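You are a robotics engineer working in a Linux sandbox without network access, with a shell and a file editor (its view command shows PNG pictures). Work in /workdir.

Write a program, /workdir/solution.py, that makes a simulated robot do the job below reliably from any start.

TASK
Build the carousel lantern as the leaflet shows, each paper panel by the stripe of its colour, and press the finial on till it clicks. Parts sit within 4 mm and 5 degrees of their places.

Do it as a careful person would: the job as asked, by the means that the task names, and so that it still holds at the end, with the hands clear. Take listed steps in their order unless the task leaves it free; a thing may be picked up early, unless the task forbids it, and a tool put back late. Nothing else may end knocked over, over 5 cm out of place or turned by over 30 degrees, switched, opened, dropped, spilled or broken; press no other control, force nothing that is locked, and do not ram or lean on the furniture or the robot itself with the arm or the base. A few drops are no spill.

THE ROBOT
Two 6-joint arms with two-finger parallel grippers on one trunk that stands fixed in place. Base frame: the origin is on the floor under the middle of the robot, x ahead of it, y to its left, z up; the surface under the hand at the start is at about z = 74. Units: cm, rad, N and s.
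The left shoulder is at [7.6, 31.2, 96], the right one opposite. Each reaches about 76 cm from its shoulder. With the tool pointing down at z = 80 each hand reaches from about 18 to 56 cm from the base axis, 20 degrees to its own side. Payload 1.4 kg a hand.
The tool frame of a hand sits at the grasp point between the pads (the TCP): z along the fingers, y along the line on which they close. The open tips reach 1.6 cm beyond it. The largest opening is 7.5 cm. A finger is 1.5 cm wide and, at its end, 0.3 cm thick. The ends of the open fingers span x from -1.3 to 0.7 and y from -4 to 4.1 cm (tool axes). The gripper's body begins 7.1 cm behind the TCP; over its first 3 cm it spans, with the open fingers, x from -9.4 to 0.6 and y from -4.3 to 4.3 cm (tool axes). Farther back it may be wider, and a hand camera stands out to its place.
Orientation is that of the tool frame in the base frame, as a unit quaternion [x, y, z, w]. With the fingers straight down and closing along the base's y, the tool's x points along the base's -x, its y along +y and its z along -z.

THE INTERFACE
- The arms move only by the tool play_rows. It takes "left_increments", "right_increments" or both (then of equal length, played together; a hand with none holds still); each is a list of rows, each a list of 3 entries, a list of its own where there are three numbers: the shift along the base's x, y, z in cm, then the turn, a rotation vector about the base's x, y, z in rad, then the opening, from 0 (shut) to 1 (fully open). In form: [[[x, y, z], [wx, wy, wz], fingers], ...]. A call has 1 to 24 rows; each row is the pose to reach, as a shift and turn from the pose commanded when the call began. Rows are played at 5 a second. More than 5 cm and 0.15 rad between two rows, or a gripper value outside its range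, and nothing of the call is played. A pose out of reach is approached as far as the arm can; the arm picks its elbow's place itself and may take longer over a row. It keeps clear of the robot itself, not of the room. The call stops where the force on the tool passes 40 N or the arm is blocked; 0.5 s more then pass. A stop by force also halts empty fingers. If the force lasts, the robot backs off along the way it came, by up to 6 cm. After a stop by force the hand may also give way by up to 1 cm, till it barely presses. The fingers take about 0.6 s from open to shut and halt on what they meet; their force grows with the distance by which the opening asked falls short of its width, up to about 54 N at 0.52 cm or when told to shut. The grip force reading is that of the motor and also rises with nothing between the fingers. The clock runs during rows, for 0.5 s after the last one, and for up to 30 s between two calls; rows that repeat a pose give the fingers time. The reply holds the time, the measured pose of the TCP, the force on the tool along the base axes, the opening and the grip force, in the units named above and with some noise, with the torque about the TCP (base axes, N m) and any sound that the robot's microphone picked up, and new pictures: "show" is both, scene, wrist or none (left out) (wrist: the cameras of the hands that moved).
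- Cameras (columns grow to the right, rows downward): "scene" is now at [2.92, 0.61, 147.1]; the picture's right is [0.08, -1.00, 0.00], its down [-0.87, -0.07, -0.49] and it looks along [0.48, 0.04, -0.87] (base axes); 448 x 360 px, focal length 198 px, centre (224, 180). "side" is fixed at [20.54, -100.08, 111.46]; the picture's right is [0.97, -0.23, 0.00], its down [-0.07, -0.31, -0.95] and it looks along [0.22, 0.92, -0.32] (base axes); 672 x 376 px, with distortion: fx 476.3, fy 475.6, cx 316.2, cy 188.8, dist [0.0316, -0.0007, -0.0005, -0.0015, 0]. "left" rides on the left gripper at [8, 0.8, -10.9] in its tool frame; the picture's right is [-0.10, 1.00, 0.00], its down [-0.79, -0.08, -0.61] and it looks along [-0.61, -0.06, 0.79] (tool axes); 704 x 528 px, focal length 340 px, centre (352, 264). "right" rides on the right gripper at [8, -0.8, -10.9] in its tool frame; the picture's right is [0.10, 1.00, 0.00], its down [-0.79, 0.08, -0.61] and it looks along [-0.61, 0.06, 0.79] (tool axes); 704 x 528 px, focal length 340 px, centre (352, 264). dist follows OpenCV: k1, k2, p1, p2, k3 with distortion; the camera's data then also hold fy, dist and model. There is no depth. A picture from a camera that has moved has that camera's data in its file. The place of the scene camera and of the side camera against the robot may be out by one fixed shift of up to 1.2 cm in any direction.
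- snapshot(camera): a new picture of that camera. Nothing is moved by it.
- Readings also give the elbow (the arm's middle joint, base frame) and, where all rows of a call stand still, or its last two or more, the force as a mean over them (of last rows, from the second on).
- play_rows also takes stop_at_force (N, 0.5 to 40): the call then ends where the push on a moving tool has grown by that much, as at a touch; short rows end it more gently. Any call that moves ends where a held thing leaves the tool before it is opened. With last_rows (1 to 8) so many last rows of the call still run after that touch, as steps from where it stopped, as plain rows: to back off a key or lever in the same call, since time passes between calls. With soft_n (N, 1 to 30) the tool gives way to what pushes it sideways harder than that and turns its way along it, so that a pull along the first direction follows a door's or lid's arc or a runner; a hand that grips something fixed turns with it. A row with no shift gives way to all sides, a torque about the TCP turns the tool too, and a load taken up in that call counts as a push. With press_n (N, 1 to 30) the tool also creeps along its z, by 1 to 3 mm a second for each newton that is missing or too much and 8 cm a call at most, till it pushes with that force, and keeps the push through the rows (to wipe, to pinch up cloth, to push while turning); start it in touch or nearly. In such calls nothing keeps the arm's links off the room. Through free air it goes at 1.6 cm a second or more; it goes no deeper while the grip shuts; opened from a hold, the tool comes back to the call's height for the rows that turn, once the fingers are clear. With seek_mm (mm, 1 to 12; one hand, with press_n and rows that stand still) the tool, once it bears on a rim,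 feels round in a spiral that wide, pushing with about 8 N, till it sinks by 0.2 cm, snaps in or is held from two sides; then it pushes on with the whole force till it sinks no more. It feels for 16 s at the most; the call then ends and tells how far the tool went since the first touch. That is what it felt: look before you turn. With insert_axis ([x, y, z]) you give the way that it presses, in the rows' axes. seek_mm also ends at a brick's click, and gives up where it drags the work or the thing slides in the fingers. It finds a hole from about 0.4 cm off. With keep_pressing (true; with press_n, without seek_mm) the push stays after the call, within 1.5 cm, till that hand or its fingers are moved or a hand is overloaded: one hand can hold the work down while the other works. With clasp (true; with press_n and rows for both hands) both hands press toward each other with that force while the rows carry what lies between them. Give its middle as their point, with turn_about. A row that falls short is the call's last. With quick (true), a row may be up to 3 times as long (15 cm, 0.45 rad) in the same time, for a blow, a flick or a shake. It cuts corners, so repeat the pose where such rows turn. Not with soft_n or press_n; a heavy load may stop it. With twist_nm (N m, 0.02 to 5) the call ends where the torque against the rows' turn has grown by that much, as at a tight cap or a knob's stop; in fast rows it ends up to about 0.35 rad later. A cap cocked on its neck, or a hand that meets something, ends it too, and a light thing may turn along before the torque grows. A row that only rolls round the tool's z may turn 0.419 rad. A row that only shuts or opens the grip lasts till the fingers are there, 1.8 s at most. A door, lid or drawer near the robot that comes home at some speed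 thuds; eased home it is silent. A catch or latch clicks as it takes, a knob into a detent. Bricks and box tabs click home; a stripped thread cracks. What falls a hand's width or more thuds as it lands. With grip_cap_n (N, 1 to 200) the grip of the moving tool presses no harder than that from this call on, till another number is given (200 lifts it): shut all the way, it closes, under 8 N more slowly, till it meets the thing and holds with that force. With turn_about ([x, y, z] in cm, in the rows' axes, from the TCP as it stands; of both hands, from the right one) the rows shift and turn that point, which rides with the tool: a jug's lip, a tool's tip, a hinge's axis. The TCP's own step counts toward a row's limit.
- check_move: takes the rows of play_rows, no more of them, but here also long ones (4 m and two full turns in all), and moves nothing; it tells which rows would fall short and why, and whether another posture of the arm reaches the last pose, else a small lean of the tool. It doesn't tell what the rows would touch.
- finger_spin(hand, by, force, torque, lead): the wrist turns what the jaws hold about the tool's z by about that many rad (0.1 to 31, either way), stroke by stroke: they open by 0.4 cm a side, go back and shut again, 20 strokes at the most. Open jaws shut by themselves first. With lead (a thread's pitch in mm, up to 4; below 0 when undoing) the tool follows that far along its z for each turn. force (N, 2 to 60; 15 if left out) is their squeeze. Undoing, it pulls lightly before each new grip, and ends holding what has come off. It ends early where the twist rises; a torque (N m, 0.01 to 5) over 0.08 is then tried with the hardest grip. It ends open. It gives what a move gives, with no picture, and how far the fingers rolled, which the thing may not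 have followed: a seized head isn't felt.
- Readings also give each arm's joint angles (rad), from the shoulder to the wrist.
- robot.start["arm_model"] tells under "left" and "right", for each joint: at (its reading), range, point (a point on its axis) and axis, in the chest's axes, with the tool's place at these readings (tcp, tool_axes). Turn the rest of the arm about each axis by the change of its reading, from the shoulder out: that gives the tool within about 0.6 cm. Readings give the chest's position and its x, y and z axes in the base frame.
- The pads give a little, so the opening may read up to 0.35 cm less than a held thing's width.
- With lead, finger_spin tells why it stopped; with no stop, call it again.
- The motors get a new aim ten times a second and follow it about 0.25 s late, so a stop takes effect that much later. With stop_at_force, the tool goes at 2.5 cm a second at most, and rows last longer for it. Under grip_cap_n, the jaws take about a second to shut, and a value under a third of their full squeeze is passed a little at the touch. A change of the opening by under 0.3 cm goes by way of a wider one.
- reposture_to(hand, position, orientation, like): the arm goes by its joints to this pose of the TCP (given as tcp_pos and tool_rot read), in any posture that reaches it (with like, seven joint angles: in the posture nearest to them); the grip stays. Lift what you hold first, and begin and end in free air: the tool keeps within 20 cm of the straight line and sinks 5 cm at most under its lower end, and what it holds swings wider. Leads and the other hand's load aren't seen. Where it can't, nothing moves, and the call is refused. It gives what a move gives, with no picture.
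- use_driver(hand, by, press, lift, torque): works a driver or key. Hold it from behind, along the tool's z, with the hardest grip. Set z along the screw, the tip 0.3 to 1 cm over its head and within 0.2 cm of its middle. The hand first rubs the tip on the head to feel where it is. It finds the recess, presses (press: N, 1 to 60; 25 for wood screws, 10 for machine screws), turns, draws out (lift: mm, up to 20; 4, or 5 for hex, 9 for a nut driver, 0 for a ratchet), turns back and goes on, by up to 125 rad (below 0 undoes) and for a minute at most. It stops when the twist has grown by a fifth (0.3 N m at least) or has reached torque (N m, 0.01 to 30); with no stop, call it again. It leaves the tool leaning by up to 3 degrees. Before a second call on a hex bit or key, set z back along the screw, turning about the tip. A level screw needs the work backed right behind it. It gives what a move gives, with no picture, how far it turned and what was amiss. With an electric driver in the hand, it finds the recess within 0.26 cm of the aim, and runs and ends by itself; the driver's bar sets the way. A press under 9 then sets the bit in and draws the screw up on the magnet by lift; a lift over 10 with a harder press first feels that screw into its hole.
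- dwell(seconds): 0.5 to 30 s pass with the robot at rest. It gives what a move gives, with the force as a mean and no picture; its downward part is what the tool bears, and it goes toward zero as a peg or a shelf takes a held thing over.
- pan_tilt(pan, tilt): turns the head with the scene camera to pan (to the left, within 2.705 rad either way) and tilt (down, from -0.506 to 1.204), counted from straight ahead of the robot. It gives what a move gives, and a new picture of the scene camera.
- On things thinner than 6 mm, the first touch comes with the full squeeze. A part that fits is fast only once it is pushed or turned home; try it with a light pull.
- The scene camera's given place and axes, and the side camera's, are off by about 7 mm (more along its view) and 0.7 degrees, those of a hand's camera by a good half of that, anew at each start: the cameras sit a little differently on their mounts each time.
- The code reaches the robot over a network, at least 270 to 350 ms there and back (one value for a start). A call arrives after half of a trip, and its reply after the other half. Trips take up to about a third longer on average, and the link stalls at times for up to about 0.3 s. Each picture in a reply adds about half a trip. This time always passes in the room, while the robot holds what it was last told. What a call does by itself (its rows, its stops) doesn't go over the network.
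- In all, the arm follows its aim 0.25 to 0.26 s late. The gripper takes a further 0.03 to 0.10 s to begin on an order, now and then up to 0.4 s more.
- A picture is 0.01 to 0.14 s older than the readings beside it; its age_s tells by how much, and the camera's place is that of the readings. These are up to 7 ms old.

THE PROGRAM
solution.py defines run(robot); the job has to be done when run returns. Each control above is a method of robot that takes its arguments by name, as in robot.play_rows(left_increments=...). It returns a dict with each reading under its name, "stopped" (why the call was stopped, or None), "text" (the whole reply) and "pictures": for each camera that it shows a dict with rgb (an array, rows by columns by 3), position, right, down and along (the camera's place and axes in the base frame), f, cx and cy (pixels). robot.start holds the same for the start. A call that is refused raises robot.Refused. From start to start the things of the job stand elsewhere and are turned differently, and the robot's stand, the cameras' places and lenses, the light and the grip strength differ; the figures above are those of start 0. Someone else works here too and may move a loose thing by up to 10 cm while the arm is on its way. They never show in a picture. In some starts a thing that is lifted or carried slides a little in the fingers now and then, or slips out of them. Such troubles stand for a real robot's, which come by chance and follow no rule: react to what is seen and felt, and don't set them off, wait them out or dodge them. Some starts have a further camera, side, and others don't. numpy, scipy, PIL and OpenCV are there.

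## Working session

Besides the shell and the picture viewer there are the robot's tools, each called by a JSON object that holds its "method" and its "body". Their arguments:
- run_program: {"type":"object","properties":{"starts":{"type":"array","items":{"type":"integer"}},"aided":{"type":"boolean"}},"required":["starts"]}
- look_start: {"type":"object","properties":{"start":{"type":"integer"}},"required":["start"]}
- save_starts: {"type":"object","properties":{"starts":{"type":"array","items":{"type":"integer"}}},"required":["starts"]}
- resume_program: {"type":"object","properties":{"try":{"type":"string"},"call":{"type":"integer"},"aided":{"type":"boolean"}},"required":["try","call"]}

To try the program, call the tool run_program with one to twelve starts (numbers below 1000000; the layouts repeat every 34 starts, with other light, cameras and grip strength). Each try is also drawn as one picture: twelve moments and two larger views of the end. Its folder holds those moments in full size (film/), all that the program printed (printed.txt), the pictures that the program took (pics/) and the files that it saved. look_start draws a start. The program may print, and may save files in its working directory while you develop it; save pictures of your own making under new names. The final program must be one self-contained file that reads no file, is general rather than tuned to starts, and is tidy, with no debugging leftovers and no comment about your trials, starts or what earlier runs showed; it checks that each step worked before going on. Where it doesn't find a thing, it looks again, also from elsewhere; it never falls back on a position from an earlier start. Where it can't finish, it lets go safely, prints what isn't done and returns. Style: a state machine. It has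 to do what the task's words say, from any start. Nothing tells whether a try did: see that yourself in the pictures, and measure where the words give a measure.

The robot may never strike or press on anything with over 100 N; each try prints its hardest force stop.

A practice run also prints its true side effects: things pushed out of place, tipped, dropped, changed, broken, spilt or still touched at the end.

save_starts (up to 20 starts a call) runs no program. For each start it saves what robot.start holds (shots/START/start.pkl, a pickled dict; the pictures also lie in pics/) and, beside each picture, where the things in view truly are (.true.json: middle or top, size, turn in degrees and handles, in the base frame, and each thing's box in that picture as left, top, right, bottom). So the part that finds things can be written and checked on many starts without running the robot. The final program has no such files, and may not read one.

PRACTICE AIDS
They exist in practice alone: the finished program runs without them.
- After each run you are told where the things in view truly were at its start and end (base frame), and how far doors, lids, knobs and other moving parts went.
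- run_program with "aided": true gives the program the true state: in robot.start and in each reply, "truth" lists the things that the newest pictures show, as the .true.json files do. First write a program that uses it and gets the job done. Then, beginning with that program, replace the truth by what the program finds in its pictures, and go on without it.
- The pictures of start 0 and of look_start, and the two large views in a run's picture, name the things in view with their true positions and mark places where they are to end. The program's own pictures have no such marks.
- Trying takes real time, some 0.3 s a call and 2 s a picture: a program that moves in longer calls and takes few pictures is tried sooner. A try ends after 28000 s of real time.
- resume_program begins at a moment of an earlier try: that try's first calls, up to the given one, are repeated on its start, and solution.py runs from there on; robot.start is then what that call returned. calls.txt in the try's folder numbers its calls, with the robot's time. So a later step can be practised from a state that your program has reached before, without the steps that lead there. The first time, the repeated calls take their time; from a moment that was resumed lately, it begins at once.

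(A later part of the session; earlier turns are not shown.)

```bash
cd /workdir; cat src/skills.py
```

```text
# ---------------------------------------------------------------- what the hands can do

ON_PART = np.array([0.2, 0.1, 0.15, 0.03, 0.05, 0.04])      # how well the open fingers are set, in the tool's axes
SQUEEZE = (0.06, 0.12, 0.06, 0.02, 0.02, 0.02)              # how a part shifts when the fingers shut on it
SETTLING = (0.08, 0.08, 0.15, 0.015, 0.015, 0.015)          # how a part shifts when it is let go
SWINGING = np.array([0.3, 0.3, 0.003, 1e-4, 1e-4, 0.06])    # how a thing strays when it is dragged by a handle
CLEAR = 0.6             # the height over a rim at which a part is lined up
GLANCE = 9.0            # this far from its goal a hand looks whether all is still as it was
MOVED = 0.8             # a thing that is off by more has been moved
VAGUE = 0.035           # a part whose tips are less sure than this is viewed from another side
LEAN, LEAN_BACK = 0.1, 0.26


class Trouble(Exception):
    """A step did not work out."""


class Changed(Trouble):
    """Things are not as they were when the step was planned."""


class Hands:
    """Moving, looking, taking and putting."""

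    def __init__(self, kit):
        self.kit, self.rig, self.world = kit, kit.rig, kit.world

    # ---- moving

    @staticmethod
    def path(arm, q):
        """A free path to a posture, which the robot does not refuse; None if there is none."""
        for _ in range(4):
            room = Room.now(arm)
            way = (room.route(arm.joints, q, SAFE) or room.route(arm.joints, q, TIGHT)) if room.gap(q) > -0.1 else None
            log('  path', arm.hand, way and len(way), 'gap', room.gap(q), 'from', room.gap(arm.joints))  #D
            path = way and room.paced(way)
            if path is None or arm.may_follow(path):
                return path
        return None

    def follow(self, arm, path, rest=1):
        if not arm.follow(path, rest):
            raise Trouble("the %s arm was stopped on its way" % arm.hand)
        arm.aim_anew()
        self.check_grip(arm)

    def take_view(self, arm, *wishes, **options):
        """Takes the arm's camera to the best view that it can get to; false if there is none."""
        self.spread(arm, OPEN)
        for _ in range(3):
            bars, q = len(arm.barred), best_view(arm, *wishes, **options)
            path = None if q is None else self.path(arm, q)
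            if path is not None:
                self.follow(arm, path, 2)
            if path is not None or len(arm.barred) == bars:
                break
        return path is not None

    def go(self, arm, q, is_wary=False):
        """Takes the arm to a posture by a free way; the other arm makes room if it has to."""
        path = self.path(arm, q)
        if path is None and self.rig.other(arm).held is None:
            self.rest(self.rig.other(arm))
            path = self.path(arm, q)
        if path is None:
            raise Trouble("the %s arm finds no way" % arm.hand)
        goal = arm.tool_at(q)
        far = max([0] + [k + 1 for k, point in enumerate(path) if distance(arm.tool_at(point), goal) > GLANCE])
        if is_wary and far > 2:
            self.follow(arm, path[:far])
            self.keep_watch(arm, *self.kit.loose_near(goal[:3, 3]))
            path = path[far:]
        self.follow(arm, path, 2)

    def rest(self, arm, aside=False):
        """Takes an arm up and out of the way: beside the trunk, or even out of the head's sight."""
        side = SIDE[arm.hand]
        tool = pose((13, 53 * side, 101), down(1.2 * side, 0.2)) if aside else pose((24, 38 * side, 108), down(0.0, 0.5))
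        path = self.path(arm, arm.joints_for(tool)) if distance(tool, arm.tool) > 2.0 else None
        if path is not None:
            self.follow(arm, path)

    def make_room(self, arm, *tools):
        """Sends the other arm away if it is near any of these poses."""
        partner = self.rig.other(arm)
        joints = [q for q in map(arm.joints_for, tools) if q is not None]
        if partner.held is None and any(balls_gap(arm.balls(q), partner.balls()) < 3.0 for q in joints):
            self.rest(partner)

    @staticmethod
    def withdraw(arm, opening=None):
        arm.glide([Room(arm, opening).way_out(arm.tool)], 0.9)

    def spread(self, arm, width):
        """Sets the opening of an empty hand, where there is room for that."""
        if abs(width - arm.grip) > 0.3:
            if width > arm.grip and Room(arm, width).gap(arm.joints) < 0.4:
                self.withdraw(arm, width)
            arm.fingers(width)

    def carry(self, arm, poses, step, free=False):
        """Takes the held part along straight lines through these poses."""
        if not arm.glide([T @ inv(arm.held.local) for T in poses], step, free):
            raise Trouble("the %s cannot be moved on" % arm.held.name)
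        self.check_grip(arm)

    # ---- looking

    def look(self, arm, *things):
        """Measures things with the arm's camera; tells for each whether it is there, or None if it is out of sight."""
        picture = self.rig.look(arm)
        return {thing: self.kit.spot(picture, thing) for thing in things}

    def keep_watch(self, arm, *things):
        """The same, while a plan relies on the loose things staying where they are."""
        before = {thing: thing.pose() for thing in things if thing in self.kit.loose()}
        found = self.look(arm, *things)
        for thing, T in before.items():
            if np.abs(thing.all_balls(thing.pose()) - thing.all_balls(T)).max() > MOVED:
                raise Changed("the %s has moved" % thing.name)
        return found

    def watch(self, arm, points, reach, wish, tools):
        """Sets the free hand's camera on the held part, out of the way of these poses of the hand that holds it."""
        watcher = self.rig.other(arm)
        joints = [q for q in map(arm.joints_for, tools) if q is not None]
        if self.take_view(watcher, points, reach, wish, [arm.held], np.vstack([arm.balls(q) for q in joints + [arm.joints]])):
            return [watcher]
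        log('NO WATCH')  #D
        self.make_room(arm, *tools)
        return []

    def watch_tips(self, arm, goal):
        """The same, to see the part go into its place, across the direction in which that is least sure."""
        part = arm.held
        tool, tips = goal @ inv(part.local), apply(goal, part.tips) + part.entry * UP
        points = np.vstack([around(tip + height * UP, 0.8) for tip in tips for height in (0.2, 2.0)])
        tools = [tool, backed_off(tool, 7.0), shifted(tool, (part.entry + HOVER) * UP)]
        return self.watch(arm, points, 18.0 + np.linalg.norm(tips[0] - tips.mean(0)), across(part.vagueness()[1]), tools)

    def view_flank(self, arm):
        """Measures the held part from the side, which the hand's own camera cannot do."""
        part, ahead = arm.held, arm.tool[:3, 1]
        points = apply(part.pose(), part.balls[::1 + len(part.balls) // 12, :3])
        for watcher in self.watch(arm, points, 24.0, lambda *way: 7.0 * (1.0 - (ray_of(*way) @ ahead) ** 2), []):
            self.look(watcher, part)
        self.look(arm, part)

    # ---- taking

    def check_grip(self, arm):
        part = arm.held
        if part is not None and arm.opening < 0.5 * part.width:
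            arm.held = None
            part.forget()
            raise Trouble("the %s has slipped out of the fingers" % part.name)

    def reach_round(self, arm, part, hold):
        """Sets the open fingers round a part that stands, lies or is held by the other hand."""
        opening, planned = part.width + part.spare, part.pose() @ hold
        things = [part.parent, part] if isinstance(part.parent, Body) else [part]
        is_passed = isinstance(part.parent, Arm)
        before = Room(arm, opening, partner=None if is_passed else NOBODY).way_out(planned)
        self.make_room(arm, planned, before)
        self.spread(arm, opening)
        self.go(arm, arm.joints_for(before), not is_passed)
        found = self.look(arm, *things)
        if not any(found.values()) or (found[part] is False and not part.is_stowed):
            things[-1 if not part.is_stowed else 0].is_missed = not is_passed
            raise Trouble("the %s is not seen where it was" % part.name)
        tool = part.pose() @ hold
        if distance(tool, planned) > 1.5 or angle(tool, planned) > 0.15:
            raise Changed("the %s has moved" % part.name)
        if not arm.glide([backed_off(tool, distance(before, planned) - 1.0), tool], 0.8):
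            raise Trouble("the hand does not get to the " + part.name)
        self.keep_watch(arm, *things)
        arm.settle(HERE, part.pose() @ hold, ON_PART, tries=6)
        log('set', show(inv(part.pose() @ hold) @ arm.tool))  #D
        if not arm.is_at(HERE, part.pose() @ hold, 3.2 * ON_PART):
            raise Trouble("the fingers do not get round the " + part.name)

    def grip(self, arm, part, hold):
        part.bad_holds.append(part.pose() @ hold)
        try:
            self.reach_round(arm, part, hold)
        except Changed:
            part.bad_holds.pop()
            raise
        arm.fingers(0.0, part.force)
        log('grip', part.name, arm.opening, arm.reply[arm.hand + '_grasp_force'])  #D
        if not max(0.5 * part.width, part.width - 0.45) < arm.opening < part.width + 0.3:
            raise Trouble("the fingers have missed the " + part.name)
        part.bad_holds.pop()

    def take(self, arm, part, hold):
        """Grips a part and lifts it free, or takes it over from the other hand."""
        self.grip(arm, part, hold)
        giver, lift = self.rig.other(arm), part.rise()
        is_passed = giver.held is part
        if is_passed:
            giver.fingers(part.width + part.spare)
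            giver.held = None
        else:
            part.home = part.pose()
        self.world.attach(part, arm)
        arm.held, part.is_stowed = part, False
        self.world.loosen(part, SQUEEZE, arm.tool)
        self.look(arm, part)
        if is_passed:
            self.withdraw(giver)
        else:
            self.carry(arm, [shifted(part.pose(), lift * UP)], 0.5)
        self.world.loosen(part, SLIDE, arm.tool)
        self.world.loosen(part, SQUEEZE, arm.tool)
        part.come_square(arm)
        self.look(arm, part)
        log('held', show(inv(hold) @ inv(part.local)))  #D

    def pass_on(self, giver, new_hold, meeting):
        part = giver.held
        self.make_room(giver, meeting @ inv(part.local))
        self.go(giver, giver.joints_for(meeting @ inv(part.local)))
        self.world.loosen(part, SLIDE, giver.tool)
        self.view_flank(giver)
        self.take(self.rig.other(giver), part, new_hold)

    def drag(self, carrier, goal):
        """Slides the rack or the base over the table, by something that sits in it; small parts are laid aside first."""
        for part in in_the_way(carrier, goal):
            _, arm, hold, _ = picks(part)[0]
            self.take(arm, part, hold)
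            self.set_down(arm, carrier.all_balls(goal))
        cost, *way = best_handle(carrier, goal)
        if cost == math.inf:
            raise Trouble("there is nothing to slide the %s by" % carrier.name)
        arm, handle, hold = way
        self.make_room(arm, goal @ handle.local @ hold)
        self.grip(arm, handle, hold)
        aim = shifted(goal @ inv(carrier.pose()) @ arm.tool, -0.3 * UP)
        for _ in range(3):
            start, tool = carrier.pose(), arm.tool
            has_gone = arm.glide([aim], 0.4, free=False)
            pivot = pose([*arm.tool[:2, 3], tool[2, 3]], rot_z(yaw_of(arm.tool @ inv(tool))))
            carrier.local = pivot @ pose(-tool[:3, 3]) @ start
            self.world.loosen(carrier, SWINGING, pivot)
            self.look(arm, carrier)
            carrier.slid = carrier.pose() @ inv(start) @ carrier.slid
            aim = shifted(aim, (goal - carrier.pose())[:3, 3])
            log('dragged', carrier.name, show(inv(goal) @ carrier.pose()), np.array(arm.reply[arm.hand + '_contact_force']))  #D
            if not has_gone or distance(carrier.pose(), goal) < 0.6 or distance(aim, arm.tool) > 5.0:
                break
        arm.relax()
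        arm.fingers(handle.width + handle.spare)
        self.withdraw(arm)
        self.world.loosen(carrier, 0.6 * SWINGING, pivot)
        self.look(arm, carrier)
        self.world.loosen(carrier, 0.6 * SWINGING, pivot)
        carrier.is_missed = True

    # ---- putting

    def measure(self, arms, goal):
        """Looks at the held part and its place; gives the place as it is now known."""
        part = arms[0].held
        for arm in reversed(arms):
            self.keep_watch(arm, *part.bearers(), part)
        self.check_grip(arms[0])
        return part.nearest_place(goal)

    def bring(self, arm, goal, slack):
        """Brings the held part over its place; gives the arms that see it, and the place."""
        part, hold = arm.held, inv(arm.held.local)
        low, high = (shifted(goal, height * UP) @ hold for height in part.heights(slack))
        self.make_room(arm, low, high)
        self.go(arm, arm.joints_for(high), True)
        self.world.loosen(part, SLIDE, arm.tool)
        goal = self.measure([arm], goal)
        arms = [arm] + self.watch_tips(arm, goal)
        goal = self.measure(arms, goal)
        if distance(hold, inv(part.local)) > 0.6 or angle(hold, inv(part.local)) > 0.08:
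            raise Changed("the %s has slid in the fingers" % part.name)
        return arms, goal

    def line_up(self, arms, goal, lead):
        """Sets the part's mouth on the arc that leads down to the rim of its place."""
        arm, part = arms[0], arms[0].held
        above = pose(part.entry * UP) @ lead
        self.carry(arm, [shifted(goal @ above, -CLEAR * arm.fall(part.local @ part.mouth))], 0.5, True)
        for k in range(3):
            goal = self.measure(arms, goal)
            log('  vague', 10 * part.vagueness()[0])  #D
            if k == 0 and part.vagueness()[0] > VAGUE:
                arms[1:] = self.watch_tips(arm, goal)
                goal = self.measure(arms, goal)
                log('  vague again', 10 * part.vagueness()[0])  #D
            target = part.local @ part.mouth, goal @ above @ part.mouth, part.aim, CLEAR
            log('  lined', 10 * (arm.miss(*target)[0] * part.aim)[:3], np.degrees((arm.miss(*target)[0] * part.aim)[3:]))  #D
            if arm.is_at(*target):
                break
            arm.settle(*target)
        return goal

    def lower_in(self, arms, goal, way, offset):
        """Lowers the part on to its place's rim and on, straight or with a small search; the soft arm gives way."""
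        arm, part = arms[0], arms[0].held
        goal = self.line_up(arms, goal, pose(offset))
        point, side = part.local @ part.mouth, goal[:3, 0]
        touch = arm.fall(point) * ((part.pose() @ part.mouth)[2, 3] - (goal @ part.mouth)[2, 3] - part.entry + 0.3)
        if way == "stir":
            spiral = [(0.1 + 0.02 * k) * rot_z(2.4 * k) @ side - (0.1 + 0.05 * k) * UP for k in range(10)]
            arm.feel(point, [touch, touch, *(touch + spiral), touch - UP], 0.6)
        elif way == "rock":
            swings = [0.25 * (-1) ** k * side - 0.17 * (k + 1) * UP for k in range(3)]
            arm.feel(point, [touch, touch, *(touch + swings), touch - 0.8 * UP], 0.25)
        else:
            arm.feel(point, [touch, touch - 0.6 * UP])
        return self.measure(arms, goal)

    def lean_in(self, arms, goal):
        """Dips one corner of a square tenon into its hole, then draws it into the hole's corner."""
        arm, part = arms[0], arms[0].held
        toward = unit(np.sign(goal[:3, :3].T @ (shoulder(arm.hand) - goal[:3, 3])) * [1.0, 1.0, 0.0])
        corner = part.mouth @ pose(0.85 * toward)

        def leaning(lean, back):
            return pose(-back * toward) @ corner @ pose(turn=rot(lean * np.cross(UP, toward))) @ inv(corner)

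        goal = self.line_up(arms, goal, leaning(LEAN, LEAN_BACK))
        steps = ((0.5, LEAN, LEAN_BACK), (0.6, LEAN, -0.2), (1.1, 0.5 * LEAN, -0.1))
        self.carry(arm, [goal @ pose((part.entry - depth) * UP) @ leaning(*how) for depth, *how in steps], 0.15)
        return self.measure(arms, goal)

    def can_lean(self, arm, goal):
        """Whether the arm has room to lean the held part a little toward itself."""
        part = arm.held
        axis = np.cross(UP, unit((shoulder(arm.hand) - goal[:3, 3]) * [1.0, 1.0, 0.0]))
        tool = pose(goal[:3, 3] + part.entry * UP, rot(LEAN * axis) @ goal[:3, :3]) @ inv(part.local)
        return effort(Room(arm), tool, shifted(tool, -UP), shifted(tool, UP)) < math.inf

    def lift_out(self, arm, goal, clearance):
        """Lifts the held part straight up until its tips are this far over the rim."""
        part = arm.held
        lowest = (apply(part.pose(), part.tips) - apply(goal, part.tips))[:, 2].min()
        if lowest < part.entry + clearance - 0.3:
            rises = (part.entry + share * clearance - lowest for share in (1.0, 0.6, 0.3))
            goals = [shifted(part.pose(), rise * UP) for rise in rises]
            self.carry(arm, [next((T for T in goals if arm.line([T @ inv(part.local)], 0.4)), goals[0])], 0.4)

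    def let_go(self, arm, parent):
        part = arm.held
        arm.relax()
        arm.fingers(part.width + part.spare / 2)
        self.world.attach(part, parent)
        arm.held, part.is_missed = None, parent is None
        self.world.loosen(part, SETTLING)
        self.withdraw(arm)

    def set_down(self, arm, shunned=NOBODY):
        """Lays the held part down, away from these balls, so that it can be taken again."""
        part, goal = arm.held, resting_place(arm, shunned)
        if goal is None:
            if not part.may_lie:
                raise Trouble("the %s cannot be put back" % part.name)
            self.put_down_here(arm)
            return
        hold, above = inv(part.local), shifted(goal, part.lift * UP)
        self.make_room(arm, goal @ hold, above @ hold)
        self.go(arm, arm.joints_for(above @ hold), True)
        self.keep_watch(arm, *self.kit.loose_near(goal[:3, 3]), part)
        arm.settle(part.local, above, part.aim)
        self.carry(arm, [goal], 0.4)
        self.let_go(arm, None if part.may_lie else self.kit.rack)
        part.is_stowed = not part.may_lie

    def put_down_here(self, arm):
        """Lowers the held part straight on to whatever is under it; it is never let go from a height."""
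        room, part = Room.now(arm), arm.held
        free = itertools.takewhile(lambda T: room.gap_at(T) > -0.1, (shifted(arm.tool, -0.5 * k * UP) for k in range(80)))
        goal = [arm.tool, *free][-1] @ part.local
        if moved_balls(goal, part.balls)[:, 2].min() > TABLE_Z + 4.0:
            raise Trouble("there is no room to lay the %s down" % part.name)
        self.carry(arm, [goal], 0.6)
        self.let_go(arm, None)

    def come_clear(self, arm):
        """Gets a hand out of whatever it was doing."""
        part = arm.held
        if part is not None:
            self.check_grip(arm)
            for goal in part.places():
                if np.hypot(*(part.pose() - goal)[:2, 3]) < 3.0 and tilt_of(part.pose()) < 0.4:
                    self.lift_out(arm, goal, HOVER)
        elif arm.grip == 0.0:
            arm.relax()
            arm.fingers(arm.opening + 2.0)
            self.withdraw(arm)
        elif Room(arm).gap(arm.joints) < SAFE - 0.3:
            self.withdraw(arm)


# ---------------------------------------------------------------- looking for things

HEAD_POSES = ((0.0, 1.05), (0.4, 0.95), (-0.4, 0.95))
BASE_VIEWS = ((34, -45, 40), (27, -85, 45), (27, -10, 35))      # distance, azimuth of the left camera, slant


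class Search:
    """The looking round with the head and with the hands' cameras."""

    def __init__(self, hands):
        self.hands, self.kit, self.rig = hands, hands.kit, hands.rig

    def from_above(self, pan, tilt):
        for arm in self.rig.arms:
            self.hands.rest(arm, aside=True)
        self.rig.call("pan_tilt", pan=pan, tilt=tilt)
        return self.rig.look_from_above()

    def view(self, arm, points, reach, wish, thing):
        """Takes a picture of some points from well above the table, and measures the thing and all that is loose."""
        if not self.hands.take_view(arm, points, reach, wish, [thing], lowest=TABLE_Z + 10):
            return None, None
        picture = self.rig.look(arm)
        loose = self.kit.loose()
        found = {other: self.kit.spot(picture, other) for other in loose + [thing] * (thing not in loose)}
        return picture, found[thing]

    def close_look(self, thing, point, wish):
        """The same, by whichever hand is nearer."""
        size = float(np.clip(np.abs(thing.balls[:, :2]).max(), 1.8, 9.0))
        for arm in sorted(self.rig.arms, key=lambda arm: -SIDE[arm.hand] * point[1]):
            if arm.held is None:
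                self.hands.make_room(arm, pose(point + 12 * UP, down(0.0, 0.5)))
                picture, found = self.view(arm, around(point, size), 20.0 + 1.3 * size, wish, thing)
                if picture is not None:
                    return picture, found
        return None, None

    def make_sure(self, part, is_seen):
        """Views a placed part from more sides while it is not seen or seems to be off; tells whether it was seen."""
        outward = part.middle() - self.kit.base.pose()[:3, 3]
        facing = math.atan2(-outward[1], -outward[0]) if np.hypot(*outward[:2]) > 5.0 else 0.0
        for turn in (-0.7, 0.7):
            if not (is_seen and part.is_right()):
                self.kit.world.loosen(part, 2 * UNNOTICED)
                is_seen |= bool(self.close_look(part, part.middle(), liking(facing + turn, 45 * DEGREE, 0.5))[1])
        return is_seen

    def overview(self):
        """Finds the big things with the head; true once the base and the rack are known."""
        kit = self.kit
        for pan, tilt in HEAD_POSES:
            picture = self.from_above(pan, tilt)
            for thing in (kit.base, kit.rack, kit.leaflet, kit.table, kit.tray, kit.frame):
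                if not thing.is_known():
                    kit.discover(picture, thing)
            if all(thing.is_known() for thing in (kit.base, kit.rack, kit.table)):
                break
        return all(thing.is_known() or self.find(thing) for thing in (kit.base, kit.rack))

    def calibrate(self):
        """Each hand sees the base from three sides, which tells how far off its arm and its camera are."""
        base = self.kit.base
        for arm in self.rig.arms:
            for reach, azimuth, slant in BASE_VIEWS:
                wish = liking(azimuth * SIDE[arm.hand] * DEGREE, slant * DEGREE)
                self.view(arm, around(base.pose()[:3, 3], 8.0), reach, wish, base)
            self.hands.rest(arm)

    def read_rack(self):
        """Measures the rack and tells the panels in it apart."""
        rack = self.kit.rack
        for azimuth in (-0.3, 0.4, -0.9):
            picture, found = self.close_look(rack, rack.pose()[:3, 3] + 3 * UP, liking(azimuth, 40 * DEGREE))
            if found:
                self.kit.sort_panels(picture)
                return True
        return False

    def leads(self, thing, chances):
        """Where to look for a thing: where it was, where the head sees colours like its own, and where it may hide."""
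        if thing.is_known() or thing.last_seen is not None:
            yield thing.middle() if thing.is_known() else thing.last_seen
        picture = self.from_above(*HEAD_POSES[0])
        chances.rule_out(picture, 0.15)
        if self.kit.discover(picture, thing):
            yield thing.middle()
        for k, T in itertools.zip_longest(range(14), self.kit.guesses(picture, thing)[:4]):
            if T is not None and chances.is_open(thing.middle(T)):
                yield thing.middle(T)
            yield from [chances.best_spot()] * (k > 0)

    def bear_out(self, thing):
        """Views a thing from other sides until its pose is sure; false if it is not borne out."""
        rays = [] if thing.hint is None else [thing.hint[1]]
        for slant in (30, 50, 35, 45, 25, 40):
            if not thing.is_sure():
                picture, found = self.close_look(thing, thing.middle(), unlike(rays, slant * DEGREE))
                if found is False:
                    return False
                rays += [] if picture is None else [unit(thing.middle() - picture.camera.pose()[:3, 3])]
        return thing.hint is None

    def find(self, thing):
        """Follows the leads until the thing is found."""
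        chances = Chances(self.kit, thing)
        for point in self.leads(thing, chances):
            log('find', thing.name, np.array(point))  #D
            picture, found = self.close_look(thing, point, unlike([]))
            if found and self.bear_out(thing):
                thing.is_missed = False
                return True
            if (found is not None or thing.hint) and thing.is_known() and isinstance(thing, Part):
                thing.forget()
            chances.note_try(point)
            if picture is not None:
                chances.rule_out(picture, 0.1 ** picture.overlooks(chances.points))
        return False


class Chances:
    """How likely a thing that is not found is to be at each free spot of the table."""

    def __init__(self, kit, thing):
        self.thing, self.points = thing, kit.free_spots(thing, 3.0)
        middle, radius = (kit.usual_place(thing), 34.0) if thing.last_seen is None else (thing.last_seen, 14.0)
        reach = cdist(self.points, [shoulder(hand) for hand in HANDS]).min(1)
        self.weights = 1.0 / (1.0 + (cdist(self.points, [middle])[:, 0] / radius) ** 6 + (reach / 74.0) ** 40)
        self.tried = []

    def rule_out(self, picture, factors):
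        corners = np.vstack([around(point, 1.2) for point in self.points])
        seen = picture.frames(corners) & ~picture.hidden(corners, self.thing)
        self.weights *= np.where(seen.reshape(-1, 5).mean(1) > 0.7, factors, 1.0)

    def note_try(self, point):
        self.tried.append(point)
        self.weights[np.linalg.norm(self.points - point, axis=1) < 5.0] *= 0.3

    def is_open(self, point):
        return all(np.linalg.norm(point - other) > 4.0 for other in self.tried)

    def best_spot(self):
        return self.points[(self.weights ** 0.5 * (np.exp(-np.square(cdist(self.points, self.points) / 9.0)) @ self.weights)).argmax()]
```

```bash
cd /workdir; cat src/choice.py; cat src/plan.py
```

```text
# ---------------------------------------------------------------- choosing hands and grips

NOBODY = np.zeros((0, 4))
PASSING = 5.0      # the cost of passing a part from hand to hand
MEETING = np.array([36.0, 0.0, 102.0])
SLIPS = [pose(UP + sign * np.array(shift), rot_y(sign * turn)) @ pose(-UP)      # how a hold may turn out
         for shift, turn in (((0.5, 0, 0), 0.0), ((0, 0, 0.4), 0.0), ((0, 0, 0), 0.08)) for sign in (-1, 1)]


def effort(room, *tools, lenient=False):
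    """A cost for having the tool at all these poses; infinite where it cannot be."""
    joints = [room.arm.joints_for(T) for T in tools]
    cost = max(strain(room.arm, q, 0.025 if lenient else 0.055) for q in joints)
    for q in joints if cost < math.inf else ():
        gap = room.gap(q)
        if gap < (-0.15 if lenient else 0.05):
            return math.inf
        cost += 1.5 * max(0.0, 0.8 - gap)
    return cost


def picks(part):
    """The ways in which the part can be taken, the best first: cost, arm, hold and grip.

    A hold is the tool's pose in the part's frame.
    """
    found = []
    for arm in part.kit.rig.arms:
        room = Room(arm, part.width + part.spare, ignore=[part], partner=NOBODY)
        for grip, turn in itertools.product(part.grips, part.turns):
            tool = part.pose() @ turn @ grip.pose
            if arm.margin(arm.joints_for(tool)) > 0.0:
                cost = effort(room, tool, backed_off(tool), shifted(tool, part.rise() * UP))
                cost += sum(4.0 for bad in part.bad_holds if distance(bad, tool) < 2.0 and angle(bad, tool) < 0.35)
                if cost < math.inf:
                    found.append((cost + grip.cost, arm, turn @ grip.pose, grip))
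    return sorted(found, key=lambda option: option[0])


class Placing:
    """The ways in which the hands can get a part to one of some places."""

    def __init__(self, part, places):
        self.part, self.places, self.rig = part, places, part.kit.rig
        self.rooms = {arm: Room(arm, part.width + part.spare / 2, ignore=[part], partner=NOBODY) for arm in self.rig.arms}
        self.hands = {arm: arm.hand_balls(part.width + part.spare) for arm in self.rig.arms}
        self.by_grip = {}
        self.holder = part.parent if isinstance(part.parent, Arm) else None

    def price(self, arm, tool, slack):
        low, high = (shifted(tool, height * UP) for height in self.part.heights(slack))
        return effort(self.rooms[arm], low, backed_off(low, 2.5), high, lenient=slack > 0.0) + self.part.awkwardness(tool)

    def direct(self, arm, hold, slack=0.0):
        """The least cost of placing the part with this hold, and the part's pose then."""
        goals = [place @ turn for place in self.places for turn in self.part.turns]
        return cheapest([(self.price(arm, goal @ hold, slack), goal) for goal in goals])

    def cost(self, arm, grip):
        """The same for a grip that is yet to be taken; it is dearer if a small slip would spoil it."""
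        if (arm, grip) not in self.by_grip:
            hold = self.part.squared(grip.pose)
            cost, goal = self.direct(arm, hold)
            spoilt = [self.price(arm, goal @ hold @ slip, 1.0) == math.inf for slip in SLIPS if cost < math.inf]
            self.by_grip[arm, grip] = cost + 2.5 * sum(spoilt)
        return self.by_grip[arm, grip]

    def least_cost(self, enough=2.5):
        """The cost of placing the part in the best grip for that, or in one that is good enough."""
        least = math.inf
        for grip, arm in itertools.product(sorted(self.part.grips, key=lambda grip: grip.cost), self.rig.arms):
            if least > enough:
                least = min(least, self.cost(arm, grip))
        return least

    def passing(self, starts, limit=math.inf):
        """The best way on from one of these (cost, arm, hold) by the other hand.

        Gives the cost, that arm and hold, the other hand's hold and the part's pose when it is passed.
        """
        part, best, tried = self.part, (limit,), 0
        if min((start[0] for start in starts), default=math.inf) + PASSING >= limit:
            return (math.inf,)
        pairs = [(cost + PASSING + grip.cost + self.cost(self.rig.other(arm), grip), arm, hold, turn @ grip.pose)
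                 for cost, arm, hold in starts for grip in part.grips for turn in part.turns[::1 + part.sides // 12]]
        for cost, arm, hold, new_hold in sorted(pairs, key=lambda pair: pair[0])[:4000]:
            if cost + 1.0 >= best[0] or tried > 40:
                break
            if self.has_room(arm, hold, new_hold):
                price, *meeting = self.meeting(arm, hold, new_hold)
                best, tried = cheapest([best, (cost + price, arm, hold, new_hold, *meeting)]), tried + 1
        return best if len(best) > 1 else (math.inf,)

    def passing_twice(self, starts):
        """The same, where the part has to come back to the first hand in a new hold."""
        new_holds = [turn @ grip.pose for grip in self.part.grips for turn in self.part.turns[::1 + self.part.sides // 6]]
        for cost, arm, hold in starts[:8] if self.least_cost() < math.inf else ():
            middles = [(cost + PASSING, self.rig.other(arm), new) for new in new_holds if self.has_room(arm, hold, new)]
            for _ in range(3 + 12 // len(starts)):
                best = self.passing(middles)
                if best[0] == math.inf:
                    break
                price, *meeting = self.meeting(arm, hold, best[2])
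                if price < math.inf:
                    return best[0] + price, arm, hold, best[2], *meeting
                middles = [middle for middle in middles if middle[2] is not best[2]]
        return (math.inf,)

    def has_room(self, giver, hold, new_hold):
        """Whether both hands can have hold of the part at once, and each can back off; a planned hold needs more room."""
        need = 1.15 if giver is self.holder else 1.5
        return all(balls_gap(moved_balls(backed_off(hold, one), self.hands[giver]),
                             moved_balls(backed_off(new_hold, two), self.hands[self.rig.other(giver)])) > need
                   for one, two in ((0.0, 0.0), (0.0, BACK_OFF), (BACK_OFF, 0.0)))

    def meeting(self, giver, hold, new_hold):
        """The best pose of the part for the other hand to take it in: cost and pose."""
        taker, part, is_real = self.rig.other(giver), self.part, giver is self.holder
        easy = [down(-0.9 * SIDE[arm.hand], 0.8) @ T[:3, :3].T for arm, T in ((giver, hold), (taker, new_hold))]
        mean = Rotation.from_matrix(easy).mean().as_matrix()
        options = []
        for scatter in RANDOM.normal(size=(300, 6)).clip(-2, 2) * [4.0, 4.0, 3.0, 0.5, 0.5, 0.5]:
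            T = pose(MEETING + scatter[:3], rot(scatter[3:]) @ mean) @ pose(-(hold[:3, 3] + new_hold[:3, 3]) / 2)
            cost = strain(giver, giver.joints_for(T @ hold)) + 0.6 * tilt_of(T)
            if cost < math.inf:
                options.append((cost + strain(taker, taker.joints_for(T @ new_hold)), T))
        for cost, T in sorted(options, key=lambda option: option[0])[:25]:
            for arm, mine, theirs in ((giver, hold, new_hold), (taker, new_hold, hold)):
                if cost < math.inf:
                    waiting = self.rig.other(arm)
                    partner = waiting.balls(waiting.joints_for(T @ theirs), waiting.hand_balls(part.width))
                    room = Room(arm, part.width + part.spare, ignore=[part], partner=partner + [0, 0, 0, 0.15 - 0.35 * is_real])
                    cost += effort(room, T @ mine, backed_off(T @ mine), lenient=is_real)
            if cost < math.inf and self.rooms[giver].solids.gap(moved_balls(T, part.balls)) > 2.0:
                return cost, T
        return (math.inf,)

    def best_way(self, starts, direct):
        best = cheapest([direct, self.passing(starts, direct[0])])
        return best if best[0] < math.inf else self.passing_twice(starts)

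    def best_pick(self):
        """The best way to begin: cost, arm and hold."""
        starts = picks(self.part)
        direct = cheapest([(cost + self.cost(arm, grip), arm, hold) for cost, arm, hold, grip in starts])
        return self.best_way([start[:3] for start in starts[:60]], direct)[:3]


def resting_place(arm, shunned):
    """Where the arm can lay its part down: on a free spot away from these balls, or else where it was taken."""
    part, hold, kit = arm.held, inv(arm.held.local), arm.held.kit
    room = Room(arm, part.width + part.spare / 2, ignore=[part], partner=NOBODY)
    others, points = kit.beside(part), kit.grid(6.0)
    points = points[np.argsort(np.linalg.norm(points - arm.tool[:3, 3], axis=1))[:40 * part.may_lie]]
    spots = [T for T in kit.resting_poses(part, part.rests[-1][::4], points)
             if others.gap(moved_balls(shifted(T, UP), part.balls)) > 0.7
             and balls_gap(moved_balls(T, part.balls), shunned) > 6.0]
    for places in (spots, [part.home]):
        tools = [place @ turn @ hold for place in places for turn in part.turns]
        _, *tool = cheapest([(effort(room, T, backed_off(T, 2.5), shifted(T, part.lift * UP), lenient=True), T) for T in tools])
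        if tool:
            return tool[0] @ part.local
    return None


# ---------------------------------------------------------------- choosing how to slide the rack or the base

SLIDES = sorted(((x, y, 0.0) for x in np.arange(-12.0, 3.0, 2.0) for y in np.arange(-10.0, 11.0, 2.5) if x or y),
                key=np.linalg.norm)


def in_the_way(carrier, goal):
    """The things that the carrier would run into when it is slid to this pose; the table, if it would leave that."""
    kit, here = carrier.kit, carrier.all_balls(carrier.pose())
    shares = np.linspace(0.0, 1.0, int(distance(carrier.pose(), goal)) + 2)[1:]
    swept = np.vstack([carrier.all_balls(between(carrier.pose(), goal, share)) for share in shares])
    found = [kit.table] * bool(kit.on_the_table(carrier.all_balls(goal)[:, :3]).mean() < 0.9)
    for thing in kit.world.things():
        solids, rise = Solids([(thing.shape, thing.pose())]), [0, 0, 1.5 * (thing in (kit.table, kit.trunk)), 0]
        if not thing.rides_on(carrier) and solids.gap(swept + rise) < min(solids.gap(here + rise) - 0.05, 1.0):
            found.append(thing)
    return found


def best_handle(carrier, goal):
    """The best way to drag the carrier to this pose by something that sits in it: cost, arm, handle and hold."""
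    options = []
    for handle in (member for member, _ in carrier.family() if member.is_snug and member.parent is carrier):
        for cost, arm, hold, _ in picks(handle)[:40]:
            for share in (0.5, 1.0, 1.15):
                with supposing(carrier, between(carrier.pose(), goal, share)):
                    room, tool = Room(arm, handle.width + handle.spare, ignore=[handle], partner=NOBODY), handle.pose() @ hold
                    cost += effort(room, tool, backed_off(tool)) / 3
            options.append((cost + 0.5 * (tool[2, 3] - TABLE_Z), arm, handle, hold))
    return cheapest(options)


def best_slide(carrier, hardship, enough):
    """Where to slide the carrier so that the hardship (a cost) is least; None if it is best left where it is."""
    options = [(hardship(), None)]
    for shift in SLIDES if options[0][0] > enough else ():
        price, goal = 1.0 + 0.5 * np.linalg.norm(shift), shifted(carrier.pose(), shift)
        if price + enough / 2 > cheapest(options)[0]:
            break
        blockers = in_the_way(carrier, goal)
        if all(thing in carrier.kit.loose() and thing.is_small for thing in blockers):
            with supposing(carrier, goal):
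                cost = price + 6.0 * len(blockers) + hardship()
            log('  slide', carrier.name, np.array(shift), cost, len(blockers))  #D
            if cost < cheapest(options)[0] and best_handle(carrier, goal)[0] < math.inf and all(map(picks, blockers)):
                options.append((cost, goal))
    return cheapest(options)[1]


def hardest_placing(kit):
    """The cost of the hardest of all placings that are yet to come."""
    worst = 0.0
    with contextlib.ExitStack() as built:
        for part in kit.to_do():
            place = part.next_places()[0]
            if worst < math.inf:
                worst = max(worst, Placing(part, [place]).least_cost())
            built.enter_context(supposing(part, place, True))
    return worst


# ---------------------------------------------------------------- keeping clear of things

SAFE, TIGHT = 1.3, 0.65      # the room that a free way leaves: as a rule, and where there is no more
BACK_OFF = 4.0


def backed_off(tool, by=BACK_OFF):
    return tool @ pose((0, 0, -by))


def shape_balls(shape):
    """Balls that roughly fill a shape's solids."""
    rows = []
    for *centre, hx, hy, hz, is_round in shape.solids:
        half = np.array([hx, hy, hz])
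        radius = max(half.min(), 0.2)
        spans = np.maximum(half - radius, 0.0)
        steps = [np.linspace(-s, s, int(math.ceil(2 * s / max(1.4 * radius, 1.2) - 0.01)) + 1) for s in spans]
        points = np.array(list(itertools.product(*steps)))
        if is_round:
            points[:, :2] *= np.minimum(1.0, spans[0] / (np.hypot(*points[:, :2].T) + 1e-9))[:, None]
        rows.append(np.column_stack([points + centre, np.full(len(points), radius)]))
    return np.vstack(rows)


def balls_gap(a, b):
    return float((cdist(a[:, :3], b[:, :3]) - a[:, 3:] - b[:, 3]).min(initial=99.0))


class Room:
    """The room that one arm has, with a given opening of its grip and what it carries."""

    def __init__(self, arm, opening=None, load=None, ignore=(), partner=None):
        self.arm = arm
        things = [b for b in arm.world.things() if not any(b.rides_on(node) for node in (arm, *ignore))]
        self.solids = Solids([(b.shape, b.pose()) for b in things])
        self.local = arm.hand_balls(arm.opening if opening is None else opening)
        self.local[:, 3] += np.clip(-0.07 * self.local[:, 2], 0.0, 0.5)
        if load is not None:
            self.local = np.vstack([self.local, moved_balls(load[1], shape_balls(load[0]))])
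        second = arm.rig.other(arm)
        self.partner = second.balls() if partner is None else partner
        self.barred = [q for q, theirs in arm.barred
                       if theirs is None or (len(self.partner) and self.span(theirs, second.joints) < 8.0)]

    @classmethod
    def now(cls, arm, **options):
        return cls(arm, load=None if arm.held is None else (arm.held.shape, arm.held.local), **options)

    def gap(self, q):
        if self.arm.margin(q) < 0.01:
            return -9.0
        balls = self.arm.balls(q, self.local)
        return min(self.solids.gap(balls), balls_gap(balls, self.partner) - 1.2,
                   *(0.2 * self.span(q, barred) - 1.0 for barred in self.barred))

    def gap_at(self, *tools):
        return min(self.gap(self.arm.joints_for(T)) for T in tools)

    def way_out(self, tool):
        """A pose straight behind this one where the hand has room, or as much as it gets."""
        best, best_gap = backed_off(tool), -8.0
        for by in np.arange(BACK_OFF, 13.0):
            gap = self.gap_at(backed_off(tool, by))
            if gap > best_gap + 0.15:
                best, best_gap = backed_off(tool, by), gap
            if gap > SAFE + 0.2 or gap < best_gap - 0.3:
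                break
        return best

    @staticmethod
    def span(a, b):
        """At most how far anything on the arm travels between two postures."""
        return float(np.linalg.norm((b - a) * [55, 55, 50, 36, 30, 16]))

    def is_free(self, a, b, need):
        length, done = self.span(a, b), 0.0
        while done < length:
            q = a + (b - a) * done / length
            gap = self.gap(q)
            if gap < need(q):
                return False
            done += max(1.0, gap - 0.5)
        return True

    def route(self, start, goal, room):
        """Postures to go by in straight joint moves that leave this room (two random trees that meet), or None."""
        ends = [(q, min(self.gap(q), room)) for q in (start, goal)]

        def need(q):
            return min([room] + [gap - 0.2 + 0.04 * self.span(q, end) for end, gap in ends])

        if self.is_free(start, goal, need):
            return [start, goal]
        trees = [[[start]], [[goal]]]
        for attempt in range(500):
            grown, waiting = trees[attempt % 2], trees[1 - attempt % 2]
            if attempt < 6:
                branch = grown[0]
                T = self.arm.tool_at(branch[0])
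                q = self.arm.joints_for(shifted(T, (5 * UP, -6 * T[:3, 2], 10 * UP)[attempt // 2]))
            else:
                branch = grown[RANDOM.integers(len(grown))]
                q = branch[-1] + RANDOM.normal(size=6) * [0.2, 0.2, 0.25, 0.3, 0.25, 0.4] * RANDOM.uniform(0.2, 1.3)
            if self.gap(q) > ends[attempt % 2][1] and self.is_free(branch[-1], q, need):
                grown.append(branch + [q])
                for far in sorted(waiting, key=lambda b: self.span(b[-1], q))[:3]:
                    if self.is_free(q, far[-1], need):
                        way = grown[-1] + far[::-1]
                        return self.shortened(way[::-1] if attempt % 2 else way, need)
        return None

    def shortened(self, way, need):
        for _ in range(3):
            k = 1
            while k < len(way) - 1:
                nearer = (way[k - 1] + 2 * way[k] + way[k + 1]) / 4
                if self.is_free(way[k - 1], way[k + 1], need):
                    del way[k]
                    continue
                if self.is_free(way[k - 1], nearer, need) and self.is_free(nearer, way[k + 1], need):
                    way[k] = nearer
                k += 1
        return way

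    def paced(self, way):
        """A point for each row along a route: slower near things, at corners and at the ends."""
        path = []
        for a, b in zip(way, way[1:]):
            A, B = self.arm.tool_at(a), self.arm.tool_at(b)
            length = max(distance(A, B), 0.6 * self.span(a, b), 32 * angle(A, B), 1e-3)
            done = 0.0
            while done < length:
                room = self.gap(a + (b - a) * done / length)
                done += min(4.3, 1.2 + 1.2 * max(room, 0.0), 1.5 + done, 0.8 + 0.55 * (length - done))
                path.append(a + (b - a) * min(done / length, 1.0))
        return path


def ray_of(azimuth, slant):
    return np.array([math.sin(slant) * math.cos(azimuth), math.sin(slant) * math.sin(azimuth), -math.cos(slant)])


def viewpoint(hand, target, reach, azimuth, slant, offside, swivel):
    """The tool pose whose camera sees the target from this far, this much below and beside the fingers' direction."""
    R = down(azimuth + swivel, slant - offside)
    return pose(target - reach * ray_of(azimuth, slant) - R @ camera_mount(hand)[:3, 3], R)


def strain(arm, q, least=0.055):
    """A cost for postures near the joints' ends or with the arm stretched out."""
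    margin = arm.margin(q)
    return math.inf if margin < least else 6.0 * max(0.0, 0.3 - margin) ** 2 / 0.09


def blindness(arm, q, points, solids, partner):
    """A cost for those of the points that the arm's camera would not see from this posture."""
    camera = arm.tool_at(q) @ arm.camera.local
    seen, eye = apply(inv(camera), points), camera[:3, 3]
    balls = np.vstack([arm.balls(q), partner])
    balls = balls[np.linalg.norm(balls[:, :3] - eye, axis=1) > balls[:, 3] + 2.5]
    unframed = (np.abs(seen[:, :2]) > seen[:, 2:] * [0.95, 0.7]).any(1)
    return float(np.mean(12 * (unframed | balls_hide(balls, points, eye, 0.4) | solids.hide(points, eye, 0.0)) + 8 * unframed))


def views(arm, target, reach, wish, swivels):
    """Postures that turn the camera to a target, each with its cost, the cheapest first."""
    options = []
    for azimuth, slant in itertools.product(np.arange(-180, 180, 15) * DEGREE, np.arange(12, 85, 9) * DEGREE):
        price = wish(azimuth, slant)
        for scale, offside, swivel in itertools.product((0.85, 1.0, 1.2, 1.45, 1.8), (8, 22, 36), swivels * int(price < 12)):
            q = arm.joints_for(viewpoint(arm.hand, target, scale * reach, azimuth, slant, offside * DEGREE, swivel))
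            cost = price + strain(arm, q) + 3 * abs(math.log(scale)) + 2.0 * abs(swivel)
            if cost < math.inf:
                options.append((cost + 0.01 * Room.span(q, arm.joints), q))
    return sorted(options, key=lambda option: option[0])


def best_view(arm, points, reach, wish, through=(), busy=None, lowest=TABLE_Z):
    """A free posture from which the camera sees these points; `wish` prices its azimuth and slant.

    The other arm may be `busy` in more balls than it fills now.
    """
    room = Room.now(arm, partner=None if busy is None else busy + [0, 0, 0, 1.2])
    solids = Solids([(b.shape, b.pose()) for b in arm.world.things() if b not in through])
    best, least = None, math.inf
    for swivels in ([0.0], [-0.5, 0.5], [-0.9, 0.9]):
        for cost, q in views(arm, points.mean(0), reach, wish, swivels) if least > 5.0 else ():
            if cost >= least:
                break
            if arm.tool_at(q)[2, 3] > lowest and room.gap(q) > SAFE + 0.4:
                cost += blindness(arm, q, points, solids, room.partner if busy is None else busy)
                if cost < least:
                    best, least = q, cost
    return best


def liking(azimuth=None, slant=45 * DEGREE, weight=1.0):
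    """A wish for views from about this direction."""
    def price(a, s):
        off = 0.0 if azimuth is None else wrap(a - azimuth)
        return weight * (np.square(off / 0.5) + np.square((s - slant) / 0.3))
    return price


def across(bearing):
    """A wish for a low view at right angles to a bearing; of two as good, chance picks one."""
    whim = RANDOM.uniform(0.0, 2 * math.pi)

    def price(a, s):
        return 4.0 * math.cos(a - bearing) ** 2 + np.square((s - 60 * DEGREE) / 0.3) + 0.3 * math.cos(3 * a + whim)
    return price


def unlike(rays, slant=35 * DEGREE):
    """A wish for a view that is not along any of these rays."""
    def price(a, s):
        return np.square((s - slant) / 0.5) + sum(6.0 * math.exp(8.0 * (ray @ ray_of(a, s) - 1.0)) for ray in rays)
    return price
```

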